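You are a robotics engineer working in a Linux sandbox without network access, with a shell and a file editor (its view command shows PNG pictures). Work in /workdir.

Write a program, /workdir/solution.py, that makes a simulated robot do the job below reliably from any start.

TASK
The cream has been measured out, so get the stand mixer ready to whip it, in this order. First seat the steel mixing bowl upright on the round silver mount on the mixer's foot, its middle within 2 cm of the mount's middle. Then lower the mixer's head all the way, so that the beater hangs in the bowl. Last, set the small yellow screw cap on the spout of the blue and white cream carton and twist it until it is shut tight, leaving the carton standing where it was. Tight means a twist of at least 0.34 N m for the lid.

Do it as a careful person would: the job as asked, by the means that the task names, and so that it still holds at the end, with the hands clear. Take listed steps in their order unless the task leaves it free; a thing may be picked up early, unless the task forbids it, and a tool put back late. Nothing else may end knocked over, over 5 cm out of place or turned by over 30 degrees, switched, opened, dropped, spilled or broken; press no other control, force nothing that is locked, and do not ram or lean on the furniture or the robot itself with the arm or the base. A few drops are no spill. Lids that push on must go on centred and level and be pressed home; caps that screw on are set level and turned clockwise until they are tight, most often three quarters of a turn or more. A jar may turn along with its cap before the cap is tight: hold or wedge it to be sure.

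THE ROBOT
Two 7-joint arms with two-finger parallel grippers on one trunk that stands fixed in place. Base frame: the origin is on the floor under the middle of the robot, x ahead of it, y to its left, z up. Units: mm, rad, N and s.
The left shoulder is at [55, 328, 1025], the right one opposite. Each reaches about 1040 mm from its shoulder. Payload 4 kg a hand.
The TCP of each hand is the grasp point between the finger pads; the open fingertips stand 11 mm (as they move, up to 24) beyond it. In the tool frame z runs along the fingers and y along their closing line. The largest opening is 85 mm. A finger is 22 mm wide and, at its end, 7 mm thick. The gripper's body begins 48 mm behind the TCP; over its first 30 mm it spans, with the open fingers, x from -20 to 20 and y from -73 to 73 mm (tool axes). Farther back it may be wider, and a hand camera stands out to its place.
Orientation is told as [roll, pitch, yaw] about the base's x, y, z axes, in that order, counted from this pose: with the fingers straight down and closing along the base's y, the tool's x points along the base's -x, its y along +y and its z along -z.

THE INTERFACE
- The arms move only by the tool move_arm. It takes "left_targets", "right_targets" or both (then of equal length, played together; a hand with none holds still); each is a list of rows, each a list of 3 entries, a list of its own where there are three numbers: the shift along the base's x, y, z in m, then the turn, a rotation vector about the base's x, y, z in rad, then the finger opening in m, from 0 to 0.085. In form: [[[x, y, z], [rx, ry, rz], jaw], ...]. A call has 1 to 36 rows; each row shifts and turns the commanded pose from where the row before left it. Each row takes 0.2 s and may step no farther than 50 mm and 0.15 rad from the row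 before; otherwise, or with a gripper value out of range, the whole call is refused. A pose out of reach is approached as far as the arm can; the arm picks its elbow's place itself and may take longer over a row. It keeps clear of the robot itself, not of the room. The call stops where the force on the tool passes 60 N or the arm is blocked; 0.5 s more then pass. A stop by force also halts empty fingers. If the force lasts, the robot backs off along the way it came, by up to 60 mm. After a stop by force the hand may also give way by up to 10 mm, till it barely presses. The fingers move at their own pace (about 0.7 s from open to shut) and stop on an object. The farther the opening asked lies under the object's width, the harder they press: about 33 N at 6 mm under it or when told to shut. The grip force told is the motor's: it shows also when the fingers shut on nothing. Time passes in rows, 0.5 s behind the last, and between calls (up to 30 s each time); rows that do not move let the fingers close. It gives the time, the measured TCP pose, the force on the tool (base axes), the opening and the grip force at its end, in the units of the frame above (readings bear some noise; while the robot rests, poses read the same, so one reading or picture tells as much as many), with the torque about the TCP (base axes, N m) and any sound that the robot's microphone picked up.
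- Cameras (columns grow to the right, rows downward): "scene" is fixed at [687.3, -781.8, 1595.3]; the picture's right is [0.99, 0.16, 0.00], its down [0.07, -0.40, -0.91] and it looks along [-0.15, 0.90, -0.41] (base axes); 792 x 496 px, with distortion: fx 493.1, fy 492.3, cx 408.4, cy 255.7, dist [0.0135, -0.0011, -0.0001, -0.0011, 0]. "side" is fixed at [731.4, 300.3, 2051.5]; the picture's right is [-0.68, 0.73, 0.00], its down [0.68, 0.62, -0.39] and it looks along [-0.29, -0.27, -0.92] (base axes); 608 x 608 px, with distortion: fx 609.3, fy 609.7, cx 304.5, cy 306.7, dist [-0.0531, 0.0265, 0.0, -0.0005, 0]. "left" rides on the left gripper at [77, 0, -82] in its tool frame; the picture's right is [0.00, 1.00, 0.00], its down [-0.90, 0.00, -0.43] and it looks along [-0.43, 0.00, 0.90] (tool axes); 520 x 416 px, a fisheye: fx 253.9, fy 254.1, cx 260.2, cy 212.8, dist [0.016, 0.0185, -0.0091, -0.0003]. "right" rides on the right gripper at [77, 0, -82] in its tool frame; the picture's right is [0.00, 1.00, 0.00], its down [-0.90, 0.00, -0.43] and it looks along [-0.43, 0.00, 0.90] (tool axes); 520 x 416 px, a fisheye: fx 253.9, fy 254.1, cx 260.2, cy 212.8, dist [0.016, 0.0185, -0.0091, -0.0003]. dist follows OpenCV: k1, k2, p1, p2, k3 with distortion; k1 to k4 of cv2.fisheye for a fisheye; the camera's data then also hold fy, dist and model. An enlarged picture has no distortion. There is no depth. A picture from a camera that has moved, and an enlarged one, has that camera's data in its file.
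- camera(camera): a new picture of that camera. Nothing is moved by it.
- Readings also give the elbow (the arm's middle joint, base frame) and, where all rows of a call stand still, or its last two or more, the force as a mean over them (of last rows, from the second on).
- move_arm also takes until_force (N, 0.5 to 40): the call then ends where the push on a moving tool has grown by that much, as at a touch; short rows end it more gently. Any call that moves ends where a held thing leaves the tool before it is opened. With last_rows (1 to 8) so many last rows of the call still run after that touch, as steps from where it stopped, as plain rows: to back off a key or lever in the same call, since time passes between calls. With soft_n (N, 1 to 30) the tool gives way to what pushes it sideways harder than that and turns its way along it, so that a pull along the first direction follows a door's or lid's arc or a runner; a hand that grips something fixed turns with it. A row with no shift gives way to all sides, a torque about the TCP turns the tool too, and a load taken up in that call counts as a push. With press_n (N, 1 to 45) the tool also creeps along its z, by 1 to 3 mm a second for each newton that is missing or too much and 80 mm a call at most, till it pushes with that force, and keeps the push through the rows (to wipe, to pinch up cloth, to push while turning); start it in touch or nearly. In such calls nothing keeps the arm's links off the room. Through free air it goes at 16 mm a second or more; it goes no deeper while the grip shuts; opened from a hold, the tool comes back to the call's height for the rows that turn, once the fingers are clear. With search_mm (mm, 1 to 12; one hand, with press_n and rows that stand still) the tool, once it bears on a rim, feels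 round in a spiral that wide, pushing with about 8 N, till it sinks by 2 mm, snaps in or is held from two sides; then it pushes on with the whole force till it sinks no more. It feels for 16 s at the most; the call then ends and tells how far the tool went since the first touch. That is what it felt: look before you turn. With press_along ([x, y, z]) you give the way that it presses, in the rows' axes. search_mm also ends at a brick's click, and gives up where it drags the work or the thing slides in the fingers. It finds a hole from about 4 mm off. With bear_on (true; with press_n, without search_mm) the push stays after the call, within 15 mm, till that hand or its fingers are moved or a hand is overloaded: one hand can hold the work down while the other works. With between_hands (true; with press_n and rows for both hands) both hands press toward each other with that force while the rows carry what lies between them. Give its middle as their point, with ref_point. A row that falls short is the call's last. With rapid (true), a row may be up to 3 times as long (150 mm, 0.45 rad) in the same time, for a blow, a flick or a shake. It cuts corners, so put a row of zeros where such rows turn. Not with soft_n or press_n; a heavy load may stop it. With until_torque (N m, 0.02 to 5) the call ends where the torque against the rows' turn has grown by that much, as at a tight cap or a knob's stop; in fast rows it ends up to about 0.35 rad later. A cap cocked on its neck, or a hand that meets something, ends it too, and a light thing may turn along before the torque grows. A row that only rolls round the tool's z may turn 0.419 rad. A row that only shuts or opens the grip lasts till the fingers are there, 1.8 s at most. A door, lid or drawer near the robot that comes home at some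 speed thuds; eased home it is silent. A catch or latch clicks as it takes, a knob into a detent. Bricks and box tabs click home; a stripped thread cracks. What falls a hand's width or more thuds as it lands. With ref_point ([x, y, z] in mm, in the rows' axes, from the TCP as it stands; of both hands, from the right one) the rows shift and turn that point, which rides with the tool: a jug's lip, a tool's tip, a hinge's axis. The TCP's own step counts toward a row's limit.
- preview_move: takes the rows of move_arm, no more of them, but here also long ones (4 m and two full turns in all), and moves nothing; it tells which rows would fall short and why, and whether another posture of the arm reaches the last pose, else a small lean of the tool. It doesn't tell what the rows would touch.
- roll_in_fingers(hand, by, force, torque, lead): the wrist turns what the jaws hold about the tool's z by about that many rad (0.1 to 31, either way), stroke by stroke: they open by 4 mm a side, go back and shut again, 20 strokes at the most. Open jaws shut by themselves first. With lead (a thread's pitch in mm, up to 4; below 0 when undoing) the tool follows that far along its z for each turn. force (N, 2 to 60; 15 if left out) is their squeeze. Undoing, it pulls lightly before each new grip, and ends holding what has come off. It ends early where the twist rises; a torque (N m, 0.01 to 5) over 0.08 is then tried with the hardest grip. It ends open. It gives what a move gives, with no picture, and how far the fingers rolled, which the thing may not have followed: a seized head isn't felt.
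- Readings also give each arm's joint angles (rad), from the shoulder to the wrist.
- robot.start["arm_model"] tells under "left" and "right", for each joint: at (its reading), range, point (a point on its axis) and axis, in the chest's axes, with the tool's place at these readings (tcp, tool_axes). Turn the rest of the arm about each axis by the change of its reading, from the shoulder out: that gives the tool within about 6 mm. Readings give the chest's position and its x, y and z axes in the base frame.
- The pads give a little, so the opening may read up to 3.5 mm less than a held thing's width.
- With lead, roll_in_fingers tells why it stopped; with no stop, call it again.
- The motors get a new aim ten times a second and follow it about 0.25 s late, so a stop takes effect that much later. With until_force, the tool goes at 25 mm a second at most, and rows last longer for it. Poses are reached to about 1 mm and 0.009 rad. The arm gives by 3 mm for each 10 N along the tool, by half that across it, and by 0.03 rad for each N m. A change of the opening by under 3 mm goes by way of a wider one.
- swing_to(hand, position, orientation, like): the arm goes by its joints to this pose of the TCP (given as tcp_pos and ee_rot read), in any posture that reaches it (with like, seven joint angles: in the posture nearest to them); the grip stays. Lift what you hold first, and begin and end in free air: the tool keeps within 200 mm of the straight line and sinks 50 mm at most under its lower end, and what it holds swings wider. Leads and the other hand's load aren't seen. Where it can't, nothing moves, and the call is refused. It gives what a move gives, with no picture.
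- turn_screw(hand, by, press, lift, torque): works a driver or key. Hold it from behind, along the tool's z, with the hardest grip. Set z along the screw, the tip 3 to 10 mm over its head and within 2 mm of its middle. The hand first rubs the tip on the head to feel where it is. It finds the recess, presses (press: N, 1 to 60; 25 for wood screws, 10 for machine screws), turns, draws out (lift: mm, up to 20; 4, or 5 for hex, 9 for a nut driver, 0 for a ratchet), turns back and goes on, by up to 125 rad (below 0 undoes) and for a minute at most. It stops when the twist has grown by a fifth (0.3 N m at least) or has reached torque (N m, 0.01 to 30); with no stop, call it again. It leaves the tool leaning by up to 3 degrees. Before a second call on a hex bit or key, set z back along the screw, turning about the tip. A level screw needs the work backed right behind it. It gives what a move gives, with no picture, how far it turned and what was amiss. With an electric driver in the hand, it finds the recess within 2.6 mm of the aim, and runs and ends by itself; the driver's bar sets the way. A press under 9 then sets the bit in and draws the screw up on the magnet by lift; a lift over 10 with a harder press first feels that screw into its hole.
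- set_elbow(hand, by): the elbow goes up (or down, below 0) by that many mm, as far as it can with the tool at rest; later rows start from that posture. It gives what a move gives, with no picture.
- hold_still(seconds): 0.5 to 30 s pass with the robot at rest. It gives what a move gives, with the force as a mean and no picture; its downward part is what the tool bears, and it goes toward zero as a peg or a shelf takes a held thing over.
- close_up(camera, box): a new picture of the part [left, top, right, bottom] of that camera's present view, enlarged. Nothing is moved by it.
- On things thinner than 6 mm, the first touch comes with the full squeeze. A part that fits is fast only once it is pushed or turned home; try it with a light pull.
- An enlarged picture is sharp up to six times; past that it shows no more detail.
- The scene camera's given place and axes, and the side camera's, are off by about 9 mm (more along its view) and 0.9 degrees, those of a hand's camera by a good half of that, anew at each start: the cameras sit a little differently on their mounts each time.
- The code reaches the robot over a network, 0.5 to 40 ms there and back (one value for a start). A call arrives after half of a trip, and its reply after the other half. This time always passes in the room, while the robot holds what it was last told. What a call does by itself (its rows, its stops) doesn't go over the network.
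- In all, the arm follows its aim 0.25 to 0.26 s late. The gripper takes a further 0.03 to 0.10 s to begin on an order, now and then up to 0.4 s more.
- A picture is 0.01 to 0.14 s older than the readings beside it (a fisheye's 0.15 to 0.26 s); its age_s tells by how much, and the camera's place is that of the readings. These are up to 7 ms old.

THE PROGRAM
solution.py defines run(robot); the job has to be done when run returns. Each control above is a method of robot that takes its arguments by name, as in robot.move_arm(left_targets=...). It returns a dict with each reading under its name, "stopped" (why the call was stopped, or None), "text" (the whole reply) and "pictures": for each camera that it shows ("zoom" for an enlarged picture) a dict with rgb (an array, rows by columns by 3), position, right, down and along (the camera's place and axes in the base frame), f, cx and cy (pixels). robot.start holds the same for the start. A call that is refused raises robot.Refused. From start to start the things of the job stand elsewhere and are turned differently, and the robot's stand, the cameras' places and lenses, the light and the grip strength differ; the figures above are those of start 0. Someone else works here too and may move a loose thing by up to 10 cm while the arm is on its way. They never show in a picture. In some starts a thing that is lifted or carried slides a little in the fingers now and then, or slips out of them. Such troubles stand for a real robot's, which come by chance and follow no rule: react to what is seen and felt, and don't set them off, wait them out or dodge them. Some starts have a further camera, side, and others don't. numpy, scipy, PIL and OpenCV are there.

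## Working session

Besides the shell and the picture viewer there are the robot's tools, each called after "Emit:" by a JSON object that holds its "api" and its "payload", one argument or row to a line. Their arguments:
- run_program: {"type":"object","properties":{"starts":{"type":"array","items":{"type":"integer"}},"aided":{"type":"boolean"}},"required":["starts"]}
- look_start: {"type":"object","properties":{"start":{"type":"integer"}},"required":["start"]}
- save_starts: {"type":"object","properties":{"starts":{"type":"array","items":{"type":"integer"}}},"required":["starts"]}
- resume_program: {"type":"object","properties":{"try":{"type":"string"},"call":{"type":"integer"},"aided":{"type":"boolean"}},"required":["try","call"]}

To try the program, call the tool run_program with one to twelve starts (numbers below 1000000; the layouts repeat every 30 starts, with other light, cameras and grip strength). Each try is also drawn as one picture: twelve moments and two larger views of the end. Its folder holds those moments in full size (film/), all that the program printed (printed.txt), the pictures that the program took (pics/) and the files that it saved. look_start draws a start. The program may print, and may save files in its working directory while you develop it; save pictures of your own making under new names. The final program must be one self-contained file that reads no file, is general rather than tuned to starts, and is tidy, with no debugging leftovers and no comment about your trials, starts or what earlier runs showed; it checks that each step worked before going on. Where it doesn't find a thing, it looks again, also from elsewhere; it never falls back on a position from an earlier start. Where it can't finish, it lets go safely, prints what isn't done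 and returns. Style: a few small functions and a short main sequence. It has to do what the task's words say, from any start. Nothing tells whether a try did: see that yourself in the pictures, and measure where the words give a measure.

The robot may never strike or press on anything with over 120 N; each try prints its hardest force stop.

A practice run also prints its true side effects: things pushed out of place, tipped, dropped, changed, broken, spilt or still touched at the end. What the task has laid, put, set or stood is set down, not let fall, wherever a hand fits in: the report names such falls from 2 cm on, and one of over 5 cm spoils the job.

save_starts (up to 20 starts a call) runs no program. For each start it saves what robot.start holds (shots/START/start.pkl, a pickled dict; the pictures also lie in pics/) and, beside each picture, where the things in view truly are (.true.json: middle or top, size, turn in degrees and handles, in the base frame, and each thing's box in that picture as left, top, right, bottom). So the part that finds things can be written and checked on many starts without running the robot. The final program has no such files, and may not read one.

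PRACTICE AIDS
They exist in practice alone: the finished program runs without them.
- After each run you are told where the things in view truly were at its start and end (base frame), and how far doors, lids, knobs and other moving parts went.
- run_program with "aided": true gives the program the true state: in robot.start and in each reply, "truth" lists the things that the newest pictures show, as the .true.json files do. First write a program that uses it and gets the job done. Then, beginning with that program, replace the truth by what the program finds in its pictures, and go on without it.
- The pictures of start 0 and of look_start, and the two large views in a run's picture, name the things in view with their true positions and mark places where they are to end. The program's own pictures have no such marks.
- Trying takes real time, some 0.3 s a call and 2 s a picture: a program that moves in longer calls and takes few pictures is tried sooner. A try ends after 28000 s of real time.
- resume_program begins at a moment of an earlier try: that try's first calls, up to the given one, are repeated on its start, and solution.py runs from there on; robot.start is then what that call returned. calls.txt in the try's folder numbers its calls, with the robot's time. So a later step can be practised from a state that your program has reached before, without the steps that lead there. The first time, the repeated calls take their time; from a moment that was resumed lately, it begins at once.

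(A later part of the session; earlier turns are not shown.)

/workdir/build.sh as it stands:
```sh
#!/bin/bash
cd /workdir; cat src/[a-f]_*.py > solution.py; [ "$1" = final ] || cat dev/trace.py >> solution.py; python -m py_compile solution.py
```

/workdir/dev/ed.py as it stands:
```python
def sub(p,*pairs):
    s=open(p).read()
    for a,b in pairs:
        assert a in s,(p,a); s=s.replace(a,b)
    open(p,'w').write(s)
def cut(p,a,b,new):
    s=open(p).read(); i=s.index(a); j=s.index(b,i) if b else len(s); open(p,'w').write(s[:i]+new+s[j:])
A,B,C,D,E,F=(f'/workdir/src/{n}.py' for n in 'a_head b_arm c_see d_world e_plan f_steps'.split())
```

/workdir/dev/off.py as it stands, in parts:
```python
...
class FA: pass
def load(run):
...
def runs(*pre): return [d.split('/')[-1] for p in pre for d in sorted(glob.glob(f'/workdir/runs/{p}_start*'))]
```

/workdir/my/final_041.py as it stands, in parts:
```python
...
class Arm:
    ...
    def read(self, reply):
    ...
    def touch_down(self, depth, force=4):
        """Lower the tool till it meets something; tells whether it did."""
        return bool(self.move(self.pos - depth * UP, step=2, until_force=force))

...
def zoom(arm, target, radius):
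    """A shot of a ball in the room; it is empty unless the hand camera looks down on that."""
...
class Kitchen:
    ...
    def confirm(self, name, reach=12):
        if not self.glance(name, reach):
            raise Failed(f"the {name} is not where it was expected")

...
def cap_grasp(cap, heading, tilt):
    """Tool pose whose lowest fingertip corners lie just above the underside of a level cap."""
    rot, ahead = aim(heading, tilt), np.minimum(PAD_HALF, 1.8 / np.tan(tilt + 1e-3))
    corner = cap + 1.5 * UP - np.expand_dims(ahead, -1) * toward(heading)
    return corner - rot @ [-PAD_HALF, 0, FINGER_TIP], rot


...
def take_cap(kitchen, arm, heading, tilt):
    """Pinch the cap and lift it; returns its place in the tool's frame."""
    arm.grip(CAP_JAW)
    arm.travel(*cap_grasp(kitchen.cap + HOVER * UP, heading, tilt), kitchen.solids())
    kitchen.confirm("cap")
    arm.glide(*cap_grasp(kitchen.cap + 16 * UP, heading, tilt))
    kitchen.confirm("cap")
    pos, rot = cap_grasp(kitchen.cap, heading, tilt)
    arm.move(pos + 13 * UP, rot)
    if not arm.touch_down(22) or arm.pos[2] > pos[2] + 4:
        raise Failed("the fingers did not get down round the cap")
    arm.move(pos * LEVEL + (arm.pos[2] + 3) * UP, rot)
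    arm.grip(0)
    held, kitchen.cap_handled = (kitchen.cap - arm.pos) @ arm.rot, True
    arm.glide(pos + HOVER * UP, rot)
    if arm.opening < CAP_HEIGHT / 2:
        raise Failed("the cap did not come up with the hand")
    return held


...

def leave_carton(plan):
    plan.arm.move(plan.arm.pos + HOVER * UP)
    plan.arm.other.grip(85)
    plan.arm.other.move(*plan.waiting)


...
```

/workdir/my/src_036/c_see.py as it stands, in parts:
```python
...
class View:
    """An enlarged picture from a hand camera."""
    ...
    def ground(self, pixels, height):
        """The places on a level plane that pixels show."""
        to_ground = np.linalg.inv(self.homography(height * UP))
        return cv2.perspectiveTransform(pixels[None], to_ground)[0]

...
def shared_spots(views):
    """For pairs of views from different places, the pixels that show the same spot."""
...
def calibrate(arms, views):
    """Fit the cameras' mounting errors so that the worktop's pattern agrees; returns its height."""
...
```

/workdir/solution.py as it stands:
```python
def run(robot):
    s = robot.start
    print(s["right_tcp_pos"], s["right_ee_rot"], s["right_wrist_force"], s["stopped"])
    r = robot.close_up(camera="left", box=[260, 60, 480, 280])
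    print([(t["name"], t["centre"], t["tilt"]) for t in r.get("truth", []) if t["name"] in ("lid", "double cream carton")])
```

```bash
cd /workdir && sed -n 116,132p runs/041_start350/calls.txt | tr '\n' ';'; echo; sed -n 160,176p runs/041_start350/calls.txt | tr '\n' ';'
```

```text
116 240.7 s swing_to;117 244.1 s move_arm;118 245.1 s hold_still;119 245.1 s close_up;120 247.2 s move_arm;121 248.2 s hold_still;122 248.2 s close_up;123 249.4 s move_arm;124 252.7 s move_arm;125 256.0 s move_arm;126 259.6 s swing_to;127 261.8 s swing_to;128 264.0 s swing_to;129 265.7 s swing_to;130 267.5 s swing_to;131 270.9 s move_arm;132 273.4 s swing_to;
160 329.1 s hold_still;161 329.2 s close_up;162 331.3 s move_arm;163 332.3 s hold_still;164 332.3 s close_up;165 333.5 s move_arm;166 336.5 s move_arm;167 337.6 s move_arm;168 338.9 s move_arm;169 341.6 s move_arm;170 345.8 s move_arm;171 352.2 s move_arm;172 353.2 s hold_still;173 353.3 s close_up;174 355.0 s move_arm;175 356.0 s hold_still;176 356.0 s close_up;
```

Emit:
{"api": "resume_program", "payload": {
  "try": "041_start354",
  "call": 297
}}

```text
start 354: the program ran to its end; ended at 477 s after 1 calls; force stops 0; side effects: none; picture: runs/045_start354/film.png
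truly, at the start (base frame, mm): mixer bowl middle [565.0, -323.0, 985.0], turned 90.0 degrees; stand mixer middle [738.0, -80.0, 1022.0], turned -90.0 degrees; stand mixer head middle [834.0, -80.0, 1272.0], turned to 50.0 degrees (shut 0.0, open 50.0); double cream carton middle [825.0, 208.0, 976.0], turned -7.0 degrees; microwave door middle [656.0, -594.0, 1061.0], turned to 0.0 degrees (shut 0.0, open 100.0); stand mixer beater middle [664.0, -80.0, 1234.0], turned to 0.0 degrees (shut 0.0, open 180.0)
truly, at the end (base frame, mm): mixer bowl middle [662.0, -70.0, 1026.0], turned 138.0 degrees; stand mixer middle [738.0, -80.0, 1022.0], turned -90.0 degrees; stand mixer head middle [749.0, -80.0, 1196.0], turned to -0.0 degrees (shut 0.0, open 50.0); double cream carton middle [825.0, 209.0, 976.0], turned -1.0 degrees
truly, parts that move: stand mixer head turns from 0 (shut) to 50 (open) degrees: 50 at the start, -0 to 50 on the way, -0 at the end; microwave door turns from 0 (shut) to 100 (open) degrees: 0 at the start, 0 to 0 on the way, 0 at the end; stand mixer beater turns from 0 (shut) to 180 (open) degrees: 0 at the start, 0 to 0 on the way, 0 at the end; stand mixer speed dial turns from 0 (shut) to 120 (open) degrees: 0 at the start, 0 to 0 on the way, 0 at the end; microwave turntable turns from 0 (shut) to 90 (open) degrees: 0 at the start, 0 to 0 on the way, 0 at the end; microwave time dial turns from 0 (shut) to 330 (open) degrees: -0 at the start, -0 to -0 on the way, -0 at the end; microwave stop button slides from 0 (shut) to 2 (open) mm: -0 at the start, -0 to -0 on the way, -0 at the end; microwave start button slides from 0 (shut) to 2 (open) mm: -0 at the start, -0 to -0 on the way, -0 at the end
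[318.3, -497.5, 1377.8] [-0.002, 0.649, 2.943] [0.9, 0.1, 0.4] None
[]
```

Emit:
{"api": "resume_program", "payload": {
  "try": "041_start350",
  "call": 124
}}

```text
start 350: the program ran to its end; ended at 253 s after 1 calls; force stops 0; side effects: none; picture: runs/046_start350/film.png
truly, at the start (base frame, mm): mixer bowl middle [498.0, -294.0, 985.0], turned 90.0 degrees; stand mixer middle [688.0, -30.0, 1022.0], turned -90.0 degrees; stand mixer head middle [784.0, -30.0, 1272.0], turned to 50.0 degrees (shut 0.0, open 50.0); double cream carton middle [543.0, 242.0, 976.0], turned 177.0 degrees; microwave door middle [606.0, -544.0, 1061.0], turned to 0.0 degrees (shut 0.0, open 100.0); stand mixer beater middle [614.0, -30.0, 1234.0], turned to 0.0 degrees (shut 0.0, open 180.0); lid middle [720.0, 190.0, 915.0], turned 90.0 degrees
truly, at the end (base frame, mm): mixer bowl middle [611.0, -19.0, 1026.0], turned 130.0 degrees; stand mixer middle [688.0, -30.0, 1022.0], turned -90.0 degrees; stand mixer head middle [699.0, -30.0, 1196.0], turned to -0.0 degrees (shut 0.0, open 50.0); double cream carton middle [543.0, 242.0, 976.0], turned 177.0 degrees; lid middle [720.0, 190.0, 915.0], turned 90.0 degrees; stand mixer cord middle [965.0, 114.0, 941.0]; stand mixer beater middle [618.0, -30.0, 1041.0], turned to 0.0 degrees (shut 0.0, open 180.0); stand mixer plug middle [1033.0, 160.0, 1080.0], turned -90.0 degrees; stand mixer speed dial middle [773.0, -103.0, 1198.0], turned to 0.0 degrees (shut 0.0, open 120.0); tap lever middle [978.0, 520.0, 982.0], turned to -0.0 degrees (shut 0.0, open 40.0)
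truly, parts that move: stand mixer head turns from 0 (shut) to 50 (open) degrees: 50 at the start, -0 to 50 on the way, -0 at the end; microwave door turns from 0 (shut) to 100 (open) degrees: 0 at the start, 0 to 0 on the way, 0 at the end; stand mixer beater turns from 0 (shut) to 180 (open) degrees: 0 at the start, 0 to 0 on the way, 0 at the end; stand mixer speed dial turns from 0 (shut) to 120 (open) degrees: 0 at the start, 0 to 0 on the way, 0 at the end; microwave turntable turns from 0 (shut) to 90 (open) degrees: 0 at the start, 0 to 0 on the way, 0 at the end; microwave time dial turns from 0 (shut) to 330 (open) degrees: -0 at the start, -0 to -0 on the way, -0 at the end; microwave stop button slides from 0 (shut) to 2 (open) mm: -0 at the start, -0 to -0 on the way, -0 at the end; microwave start button slides from 0 (shut) to 2 (open) mm: -0 at the start, -0 to -0 on the way, -0 at the end
[713.5, 191.2, 934.7] [0.002, 0.613, -2.967] [-0.1, 1.5, 3.5] None
[]
```

Emit:
{"api": "resume_program", "payload": {
  "try": "041_start350",
  "call": 166
}}

```text
start 350: the program ran to its end; ended at 336 s after 1 calls; force stops 0; side effects: none; picture: runs/047_start350/film.png
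truly, at the start (base frame, mm): mixer bowl middle [498.0, -294.0, 985.0], turned 90.0 degrees; stand mixer middle [688.0, -30.0, 1022.0], turned -90.0 degrees; stand mixer head middle [784.0, -30.0, 1272.0], turned to 50.0 degrees (shut 0.0, open 50.0); double cream carton middle [543.0, 242.0, 976.0], turned 177.0 degrees; microwave door middle [606.0, -544.0, 1061.0], turned to 0.0 degrees (shut 0.0, open 100.0); stand mixer beater middle [614.0, -30.0, 1234.0], turned to 0.0 degrees (shut 0.0, open 180.0); lid middle [720.0, 190.0, 915.0], turned 90.0 degrees
truly, at the end (base frame, mm): mixer bowl middle [611.0, -19.0, 1026.0], turned 130.0 degrees; stand mixer middle [688.0, -30.0, 1022.0], turned -90.0 degrees; stand mixer head middle [699.0, -30.0, 1196.0], turned to -0.0 degrees (shut 0.0, open 50.0); double cream carton middle [543.0, 242.0, 976.0], turned 177.0 degrees; lid middle [720.0, 190.0, 915.0], turned 90.0 degrees; stand mixer cord middle [965.0, 114.0, 941.0]; stand mixer beater middle [618.0, -30.0, 1041.0], turned to 0.0 degrees (shut 0.0, open 180.0); stand mixer plug middle [1033.0, 160.0, 1080.0], turned -90.0 degrees; stand mixer speed dial middle [773.0, -103.0, 1198.0], turned to 0.0 degrees (shut 0.0, open 120.0); tap lever middle [978.0, 520.0, 982.0], turned to -0.0 degrees (shut 0.0, open 40.0)
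truly, parts that move: stand mixer head turns from 0 (shut) to 50 (open) degrees: 50 at the start, -0 to 50 on the way, -0 at the end; microwave door turns from 0 (shut) to 100 (open) degrees: 0 at the start, 0 to 0 on the way, 0 at the end; stand mixer beater turns from 0 (shut) to 180 (open) degrees: 0 at the start, 0 to 0 on the way, 0 at the end; tap spout turns from 0 (shut) to 60 (open) degrees: 0 at the start, 0 to 0 on the way, 0 at the end; tap lever turns from 0 (shut) to 40 (open) degrees: -0 at the start, -0 to -0 on the way, -0 at the end; stand mixer speed dial turns from 0 (shut) to 120 (open) degrees: 0 at the start, 0 to 0 on the way, 0 at the end
[715.3, 190.4, 935.1] [0.0, 0.611, -2.974] [-0.2, 0.0, 0.8] stopped in row 12 (right hand): the force on the tool changed by as much as was asked; the commanded pose now lies on the row's line, as far along as the tool got
[]
```

```bash
cd /workdir && cp my/final_041.py solution.py && python - <<'EOF'
import cv2,numpy as np,glob
T=[cv2.resize(cv2.imread(sorted(glob.glob(f'runs/{s}/pics/*zoom.png'))[-1]),(500,500)) for s in ('042_start338','045_start354','043_start355')]
cv2.imwrite('my/chk041b.png',np.hstack(T))
exec(open('solution.py').read())
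print(cap_grasp(np.array([720,190,910.]),radians(10),radians(35))[0])
EOF
grep -h -A0 "take_cap/touch_down" runs/0[2-4]*/trace.txt | cut -c1-150 | head -20
```

```text
[713.35571041 188.82843248 936.64983782]
#171 318.4 l take_cap/touch_down/move [672.8 141.3 934.3] F[-0.6 -0.3  0.3] T[0.02, -0.01, -0.01] o38.5 g0.1 stopped in row 12 (left hand): the force 
--
#119 242.3 l take_cap/touch_down/move [720.2 240.1 933.7] F[0.9 0.3 0.8] T[-0.02, 0.0, 0.03] o38.0 g0.0 stopped in row 12 (left hand): the force on th
--
#119 249.9 r take_cap/touch_down/move [710.  287.8 933.8] F[-0.1  0.1  1. ] T[-0.03, -0.01, -0.02] o37.5 g0.1 stopped in row 12 (right hand): the forc
--
#198 378.1 l take_cap/touch_down/move [573.8 220.6 935.3] F[-0.3  1.   0.5] T[0.03, 0.0, 0.0] o37.9 g0.3 stopped in row 12 (left hand): the force on t
--
#491 780.7 l take_cap/touch_down/move [ 466.   249.4 1054.3] F[-0.1 -0.8 -0.3] T[0.04, -0.02, 0.03] o38.1 g0.1
--
#526 850.1 l take_cap/touch_down/move [ 462.2  247.3 1055.2] F[-0.8 -1.1 -0.3] T[-0.02, 0.0, -0.01] o38.1 g0.1
--
#120 247.3 l take_cap/touch_down/move [720.6 188.1 934.9] F[-0.7 -0.1  0.6] T[0.01, -0.05, -0.01] o38.5 g0.0 stopped in row 13 (left hand): the force 
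--
#189 394.2 l take_cap/touch_down/move [715.3 186.5 935. ] F[0.2 0.3 1.4] T[0.02, -0.01, -0.01] o37.8 g0.0 stopped in row 12 (left hand): the force on 
--
#115 234.6 l take_cap/touch_down/move [671.4 190.  933.8] F[-0.8  0.6  1.4] T[0.0, 0.01, 0.03] o38.4 g0.0 stopped in row 11 (left hand): the force on 
--
#155 318.3 l take_cap/touch_down/move [668.4 241.5 934.3] F[-1.2 -0.7  0.5] T[0.03, -0.04, 0.04] o38.6 g0.0 stopped in row 12 (left hand): the force o
--
```

View /workdir/my/chk041b.png

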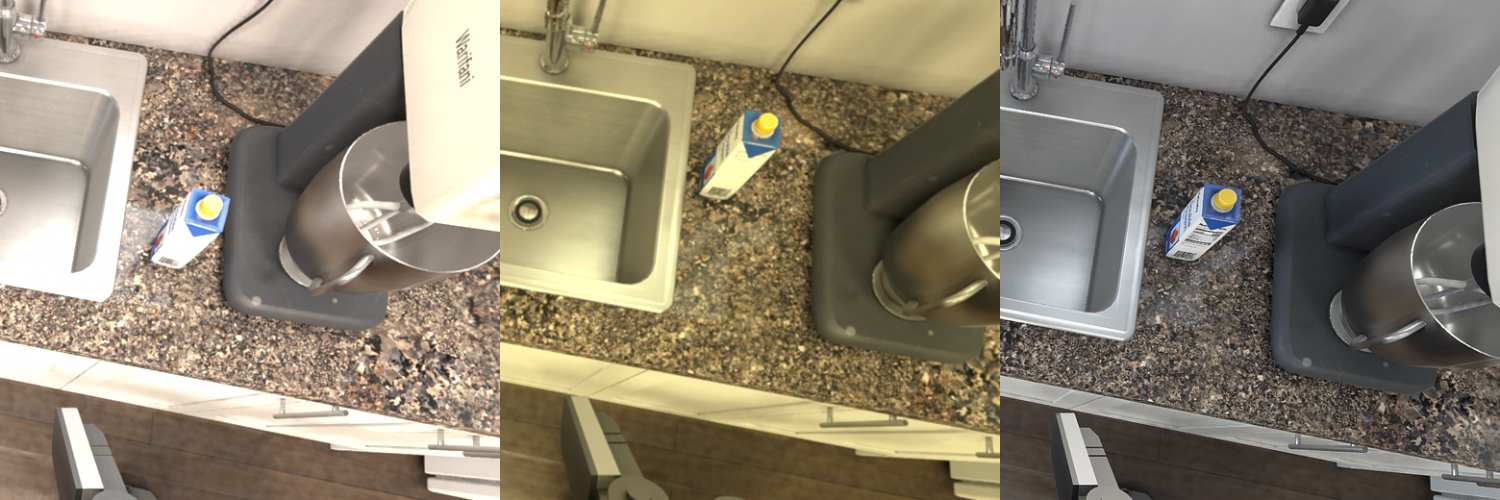

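```bash
cd /workdir && cat dev/off.py; ls runs/041_start350/pics | head -60 | tr '\n' ' '; cat $(ls runs/041_start350/pics/*zoom.json | head -1)
```

```text
import sys,re,glob,pickle
sys.path[:0]=['/workdir','/workdir/dev']
exec(''.join(open(f).read() for f in sorted(glob.glob('/workdir/src/[a-f]_*.py'))))
class FA: pass
def load(run):
    t=open(f'/workdir/runs/{run}/trace.txt').read()
    m=re.search(r'calibrate ([\d.]+) \[(.*?)\] \[(.*?)\]',t); arms={}
    for n,g in (('left',2),('right',3)):
        a=arms[n]=FA(); a.name=n; a.camera_error=np.array(m[g].split(),float)
    out=[]
    for n,arm,where,rgb,pos,axes,lens,ap,ar,T in pickle.load(open(f'/workdir/runs/{run}/views.pkl','rb')):
        v=View.__new__(View); v.arm,v.rgb,v.pos,v.axes,v.lens=arms[arm],rgb,pos,axes,lens; v.n,v.where,v.T,v.ap,v.ar=n,where,T,ap,ar; out.append(v)
    return float(m[1]),out
def runs(*pre): return [d.split('/')[-1] for p in pre for d in sorted(glob.glob(f'/workdir/runs/{p}_start*'))]
000_left.json 000_left.png 000_right.json 000_right.png 000_scene.json 000_scene.png 000_side.json 000_side.png 002_zoom.json 002_zoom.png 003_zoom.json 003_zoom.png 006_zoom.json 006_zoom.png 007_zoom.json 007_zoom.png 013_zoom.json 013_zoom.png 014_zoom.json 014_zoom.png 015_zoom.json 015_zoom.png 019_zoom.json 019_zoom.png 020_zoom.json 020_zoom.png 021_zoom.json 021_zoom.png 025_zoom.json 025_zoom.png 026_zoom.json 026_zoom.png 027_zoom.json 027_zoom.png 031_zoom.json 031_zoom.png 032_zoom.json 032_zoom.png 033_zoom.json 033_zoom.png 036_zoom.json 036_zoom.png 037_zoom.json 037_zoom.png 038_zoom.json 038_zoom.png 042_zoom.json 042_zoom.png 043_zoom.json 043_zoom.png 044_zoom.json 044_zoom.png 047_zoom.json 047_zoom.png 049_zoom.json 049_zoom.png 057_zoom.json 057_zoom.png 087_zoom.json 087_zoom.png {"position":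 [297.2, 335.9, 1211.1], "right": [0.0004, 1.0, -0.0001], "down": [0.903, -0.0003, 0.4298], "along": [0.4298, -0.0002, -0.903], "f": 412.5, "cx": 520.2, "cy": 190.5, "age_s": 0.175}
```

```bash
cd /workdir && cat > dev/cal2.py <<'EOF'
import json,sys,time
exec(open('/workdir/dev/off.py').read())
np.set_printoptions(precision=1,suppress=True,linewidth=200)
def load2(run):
    arms=[FA(),FA()]
    for a in arms: a.camera_error=np.zeros(6)
    V=[]
    for p in sorted(glob.glob(f'/workdir/runs/{run}/pics/*zoom.png'))[:22]:
        j={k:np.array(v) for k,v in json.load(open(p[:-3]+'json')).items()}; j['rgb']=cv2.imread(p)[...,::-1].copy()
        V.append(View(arms[int(j['position'][1]<0)],j))
    return arms,V
if __name__=='__main__':
  for r in runs(*sys.argv[1:]):
    arms,V=load2(r); h=calibrate(arms,V)
    P=list(shared_spots(V)); e=[norm(a.ground(p,h)-b.ground(q,h),axis=1) for a,b,p,q in P]; E=np.concatenate(e)
    print(r,f'{h:.1f}',arms[0].camera_error,arms[1].camera_error,len(E),(E<1).sum(),f'{np.median(E[E<2]):.2f}','cross',sum((x<1).sum() for x,(a,b,_,_) in zip(e,P) if a.arm is not b.arm),flush=True)
EOF
python dev/cal2.py 041 039 036
```

```text
041_start331 910.1 [-1.2 -0.1 -8.1 -3.8 -2.8  1.2] [ 0.6 -4.1 -1.6 -1.7 -0.8 -3.3] 8545 5926 0.38 cross 2278
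041_start337 910.7 [-2.6 -1.1 -2.7 -1.5 -0.8  0.2] [-1.1  4.3 -9.3  3.6  3.4  4.7] 10508 8355 0.40 cross 2993
041_start338 909.9 [ 1.3 -0.9  1.6 -3.9 -0.8  2.7] [-3.6 -4.4  2.3 -1.6 -0.7  0.2] 11913 9746 0.51 cross 3993
041_start342 909.8 [ 2.2 -1.1 -6.7  1.8 -0.9 -7.2] [-2.7 -0.2  0.2 -2.3 -0.9 -1.5] 9959 7586 0.50 cross 2576
041_start344 910.8 [-1.1 -5.7  2.4  1.9 -2.2  2.1] [-1.5 -8.8 -3.9  6.6  0.8 -2.6] 11270 9068 0.45 cross 3331
041_start345 909.9 [-1.8  2.  -1.5 -1.   5.2  0.3] [ 1.3  2.9  1.2 -1.6 -4.4  1.8] 8766 7096 0.44 cross 2125
041_start350 911.1 [-2.4 -1.7 -2.3 -8.3 -1.4  0.1] [ 0.  -2.2 -4.8  0.6  3.2 -2.3] 11922 9581 0.48 cross 3538
041_start353 909.9 [ 1.6 -1.1 -7.  -2.7  2.9  1.8] [-0.4  5.  -1.   1.6  0.8 -4. ] 10165 8115 0.46 cross 2872
041_start354 910.6 [-1.2  4.3  5.4  1.2  1.8  5. ] [-1.   0.4  8.   4.6 -4.5  0.6] 9361 7698 0.40 cross 1916
041_start355 910.4 [-1.  -2.8 -9.9  1.7  1.9  0.7] [-1.6  5.7  9.4  1.6 -1.  -1.7] 9366 7743 0.39 cross 3007
041_start357 911.1 [-5.2 -4.6 -2.4 -5.3 -2.9  3.2] [-1.4 -1.3  7.3  1.  -3.3 -0. ] 9906 8067 0.44 cross 2452
041_start358 909.4 [ 3.1 -1.7  9.9  6.8  5.4  1. ] [ 3.8  0.6 -0.8 -2.4 -3.6 -0.2] 10896 9384 0.48 cross 3629
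039_start300 910.4 [ 4.3  6.3  6.1 -0.5  0.4 -0.7] [ 0.5  1.2  4.8 -0.7 -2.4 -0.5] 10739 8713 0.51 cross 3031
039_start303 909.8 [-2.6  0.3 -6.5 -3.7  2.2  4.8] [-3.3 -2.8  1.8 -0.9 -4.7  3.7] 10318 8554 0.40 cross 3132
039_start305 909.5 [-2.6  1.9 -1.7 -0.2  3.1 -0.3] [ 3.3  3.1 -1.7 -0.8  0.5  2.4] 10087 8391 0.47 cross 2453
039_start306 911.0 [ 1.3  4.4 -7.4  2.6  0.4  4.2] [-0.1  4.3 -0.4 -0.1  5.6  1.8] 10101 7675 0.46 cross 2586
039_start309 909.7 [ 0.3  3.2 -6.6 -0.4 -0.4 -3.2] [ 2.  -0.5  8.1 -0.5  4.3  6.3] 9154 6958 0.50 cross 1468
039_start312 910.8 [ 7.3  1.1  5.6  1.2 -1.  -2.4] [-1.8 -1.6  8.2 -3.   4.8 -0.2] 9521 7535 0.41 cross 2829
039_start313 909.8 [-3.5  1.4  6.4  2.5  1.6 -3.3] [ 0.1  0.7 -0.9 -2.7  4.2 -4.8] 9089 7714 0.33 cross 2813
039_start314 909.8 [-5.   8.8  3.1 -1.7 -1.3 -1.5] [ 5.2  0.1 -1.7 -1.   1.2 -1.3] 11681 10221 0.37 cross 3975
039_start317 909.5 [-0.5  1.4  8.9 -0.5 -1.3  3. ] [-1.1 -2.4 -1.3  2.4 -1.7 -4.4] 10208 8448 0.44 cross 2230
039_start318 910.1 [ 1.1 -1.3  7.6 -4.6 -3.1  3.3] [ 6.1  2.1  3.1  3.2 -1.   3.1] 9498 8113 0.39 cross 2708
039_start319 910.1 [ 5.8 -3.  -2.8  0.7 -4.  -6. ] [-0.7  3.   1.5  1.6  0.8  2.4] 8639 6778 0.49 cross 1424
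039_start322 910.8 [  4.8  -3.1 -13.5  -4.7  -2.6   1.1] [-4.  -0.8 -6.4  2.6  2.  -1.1] 10363 7499 0.48 cross 2588
036_start211 910.8 [ 3.4 -0.9 -8.2  0.7  2.1 -4.2] [ 4.6  2.3 -0.8 -1.3 -4.9  2. ] 7460 5717 0.41 cross 2012
036_start212 909.6 [-6.4  3.4 -1.1 -0.   5.  -0.7] [-2.3 -6.1  8.9 -3.5 -3.1 -1.1] 10488 8918 0.32 cross 3196
036_start214 909.6 [ 2.8  0.6  9.1 -1.   0.   2.7] [  1.8   3.3 -11.9  -4.5  -0.4  -0.2] 8345 6662 0.45 cross 2180
036_start217 909.5 [-0.9  1.6 -3.9  0.3 -4.2  0.1] [ 0.2  1.2  0.5 -2.5  1.7 -4.8] 11753 9740 0.42 cross 3123
036_start218 910.9 [ 0.2  0.1  6.8 -1.9  2.7 -0.5] [-2.4 -1.3 10.6 -2.9  0.6  0. ] 11131 8592 0.41 cross 3725
036_start220 910.8 [ 1.   4.5  2.4  0.3 -1.4  5.6] [-0.9  4.4 -1.  -3.7 -3.3 -0.9] 10479 8599 0.46 cross 2902
036_start221 911.0 [ 5.2 -4.1  4.8  3.1 -0.1 -2. ] [-1.7 -3.2 -5.1 -2.9 -2.3 -5.5] 12505 11055 0.37 cross 4736
036_start226 909.5 [-2.  -1.6 12.4 -0.7 -2.3  3.6] [ 2.3  0.1  6.7  0.5 -0.2  0.1] 12685 11030 0.45 cross 3921
036_start231 911.0 [-1.8  1.9 -5.6 -0.7  0.1  0.9] [-1.2  3.1 -5.1 -2.6  2.4  0.6] 9557 6681 0.63 cross 1526
036_start235 910.6 [ 1.8  1.1  0.4  0.4  6.9 -6.2] [ -1.1  -2.9 -12.6  -1.9  -1.3  -1. ] 11905 10063 0.40 cross 4197
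036_start238 910.1 [ -1.9  -2.  -11.8   1.8   4.7   1.6] [-1.2  0.9 -3.   1.   3.4 -3.1] 9465 7765 0.41 cross 1697
036_start239 910.7 [ 1.5  7.1 -5.3 -3.4 -5.1 -4.1] [ 5.  -1.4 -0.5  1.2 -2.1  3.2] 9712 8143 0.47 cross 2647
```

```bash
cd /workdir && python - <<'EOF'
exec(open('dev/ed.py').read())
sub(F,("arm.touch_down(22) or","arm.touch_down(30) or"),
("""        leave_carton(plan)
    print(f"The cap is tight""","""        leave_carton(plan)
    kitchen.confirm("cap")
    print(f"The cap is tight"""))
EOF
./build.sh final; diff solution.py my/final_041.py; cp solution.py my/final_048.py
```

```text
956c956
<     if not arm.touch_down(30) or arm.pos[2] > pos[2] + 4:
---
>     if not arm.touch_down(22) or arm.pos[2] > pos[2] + 4:
1114d1113
<     kitchen.confirm("cap")
```

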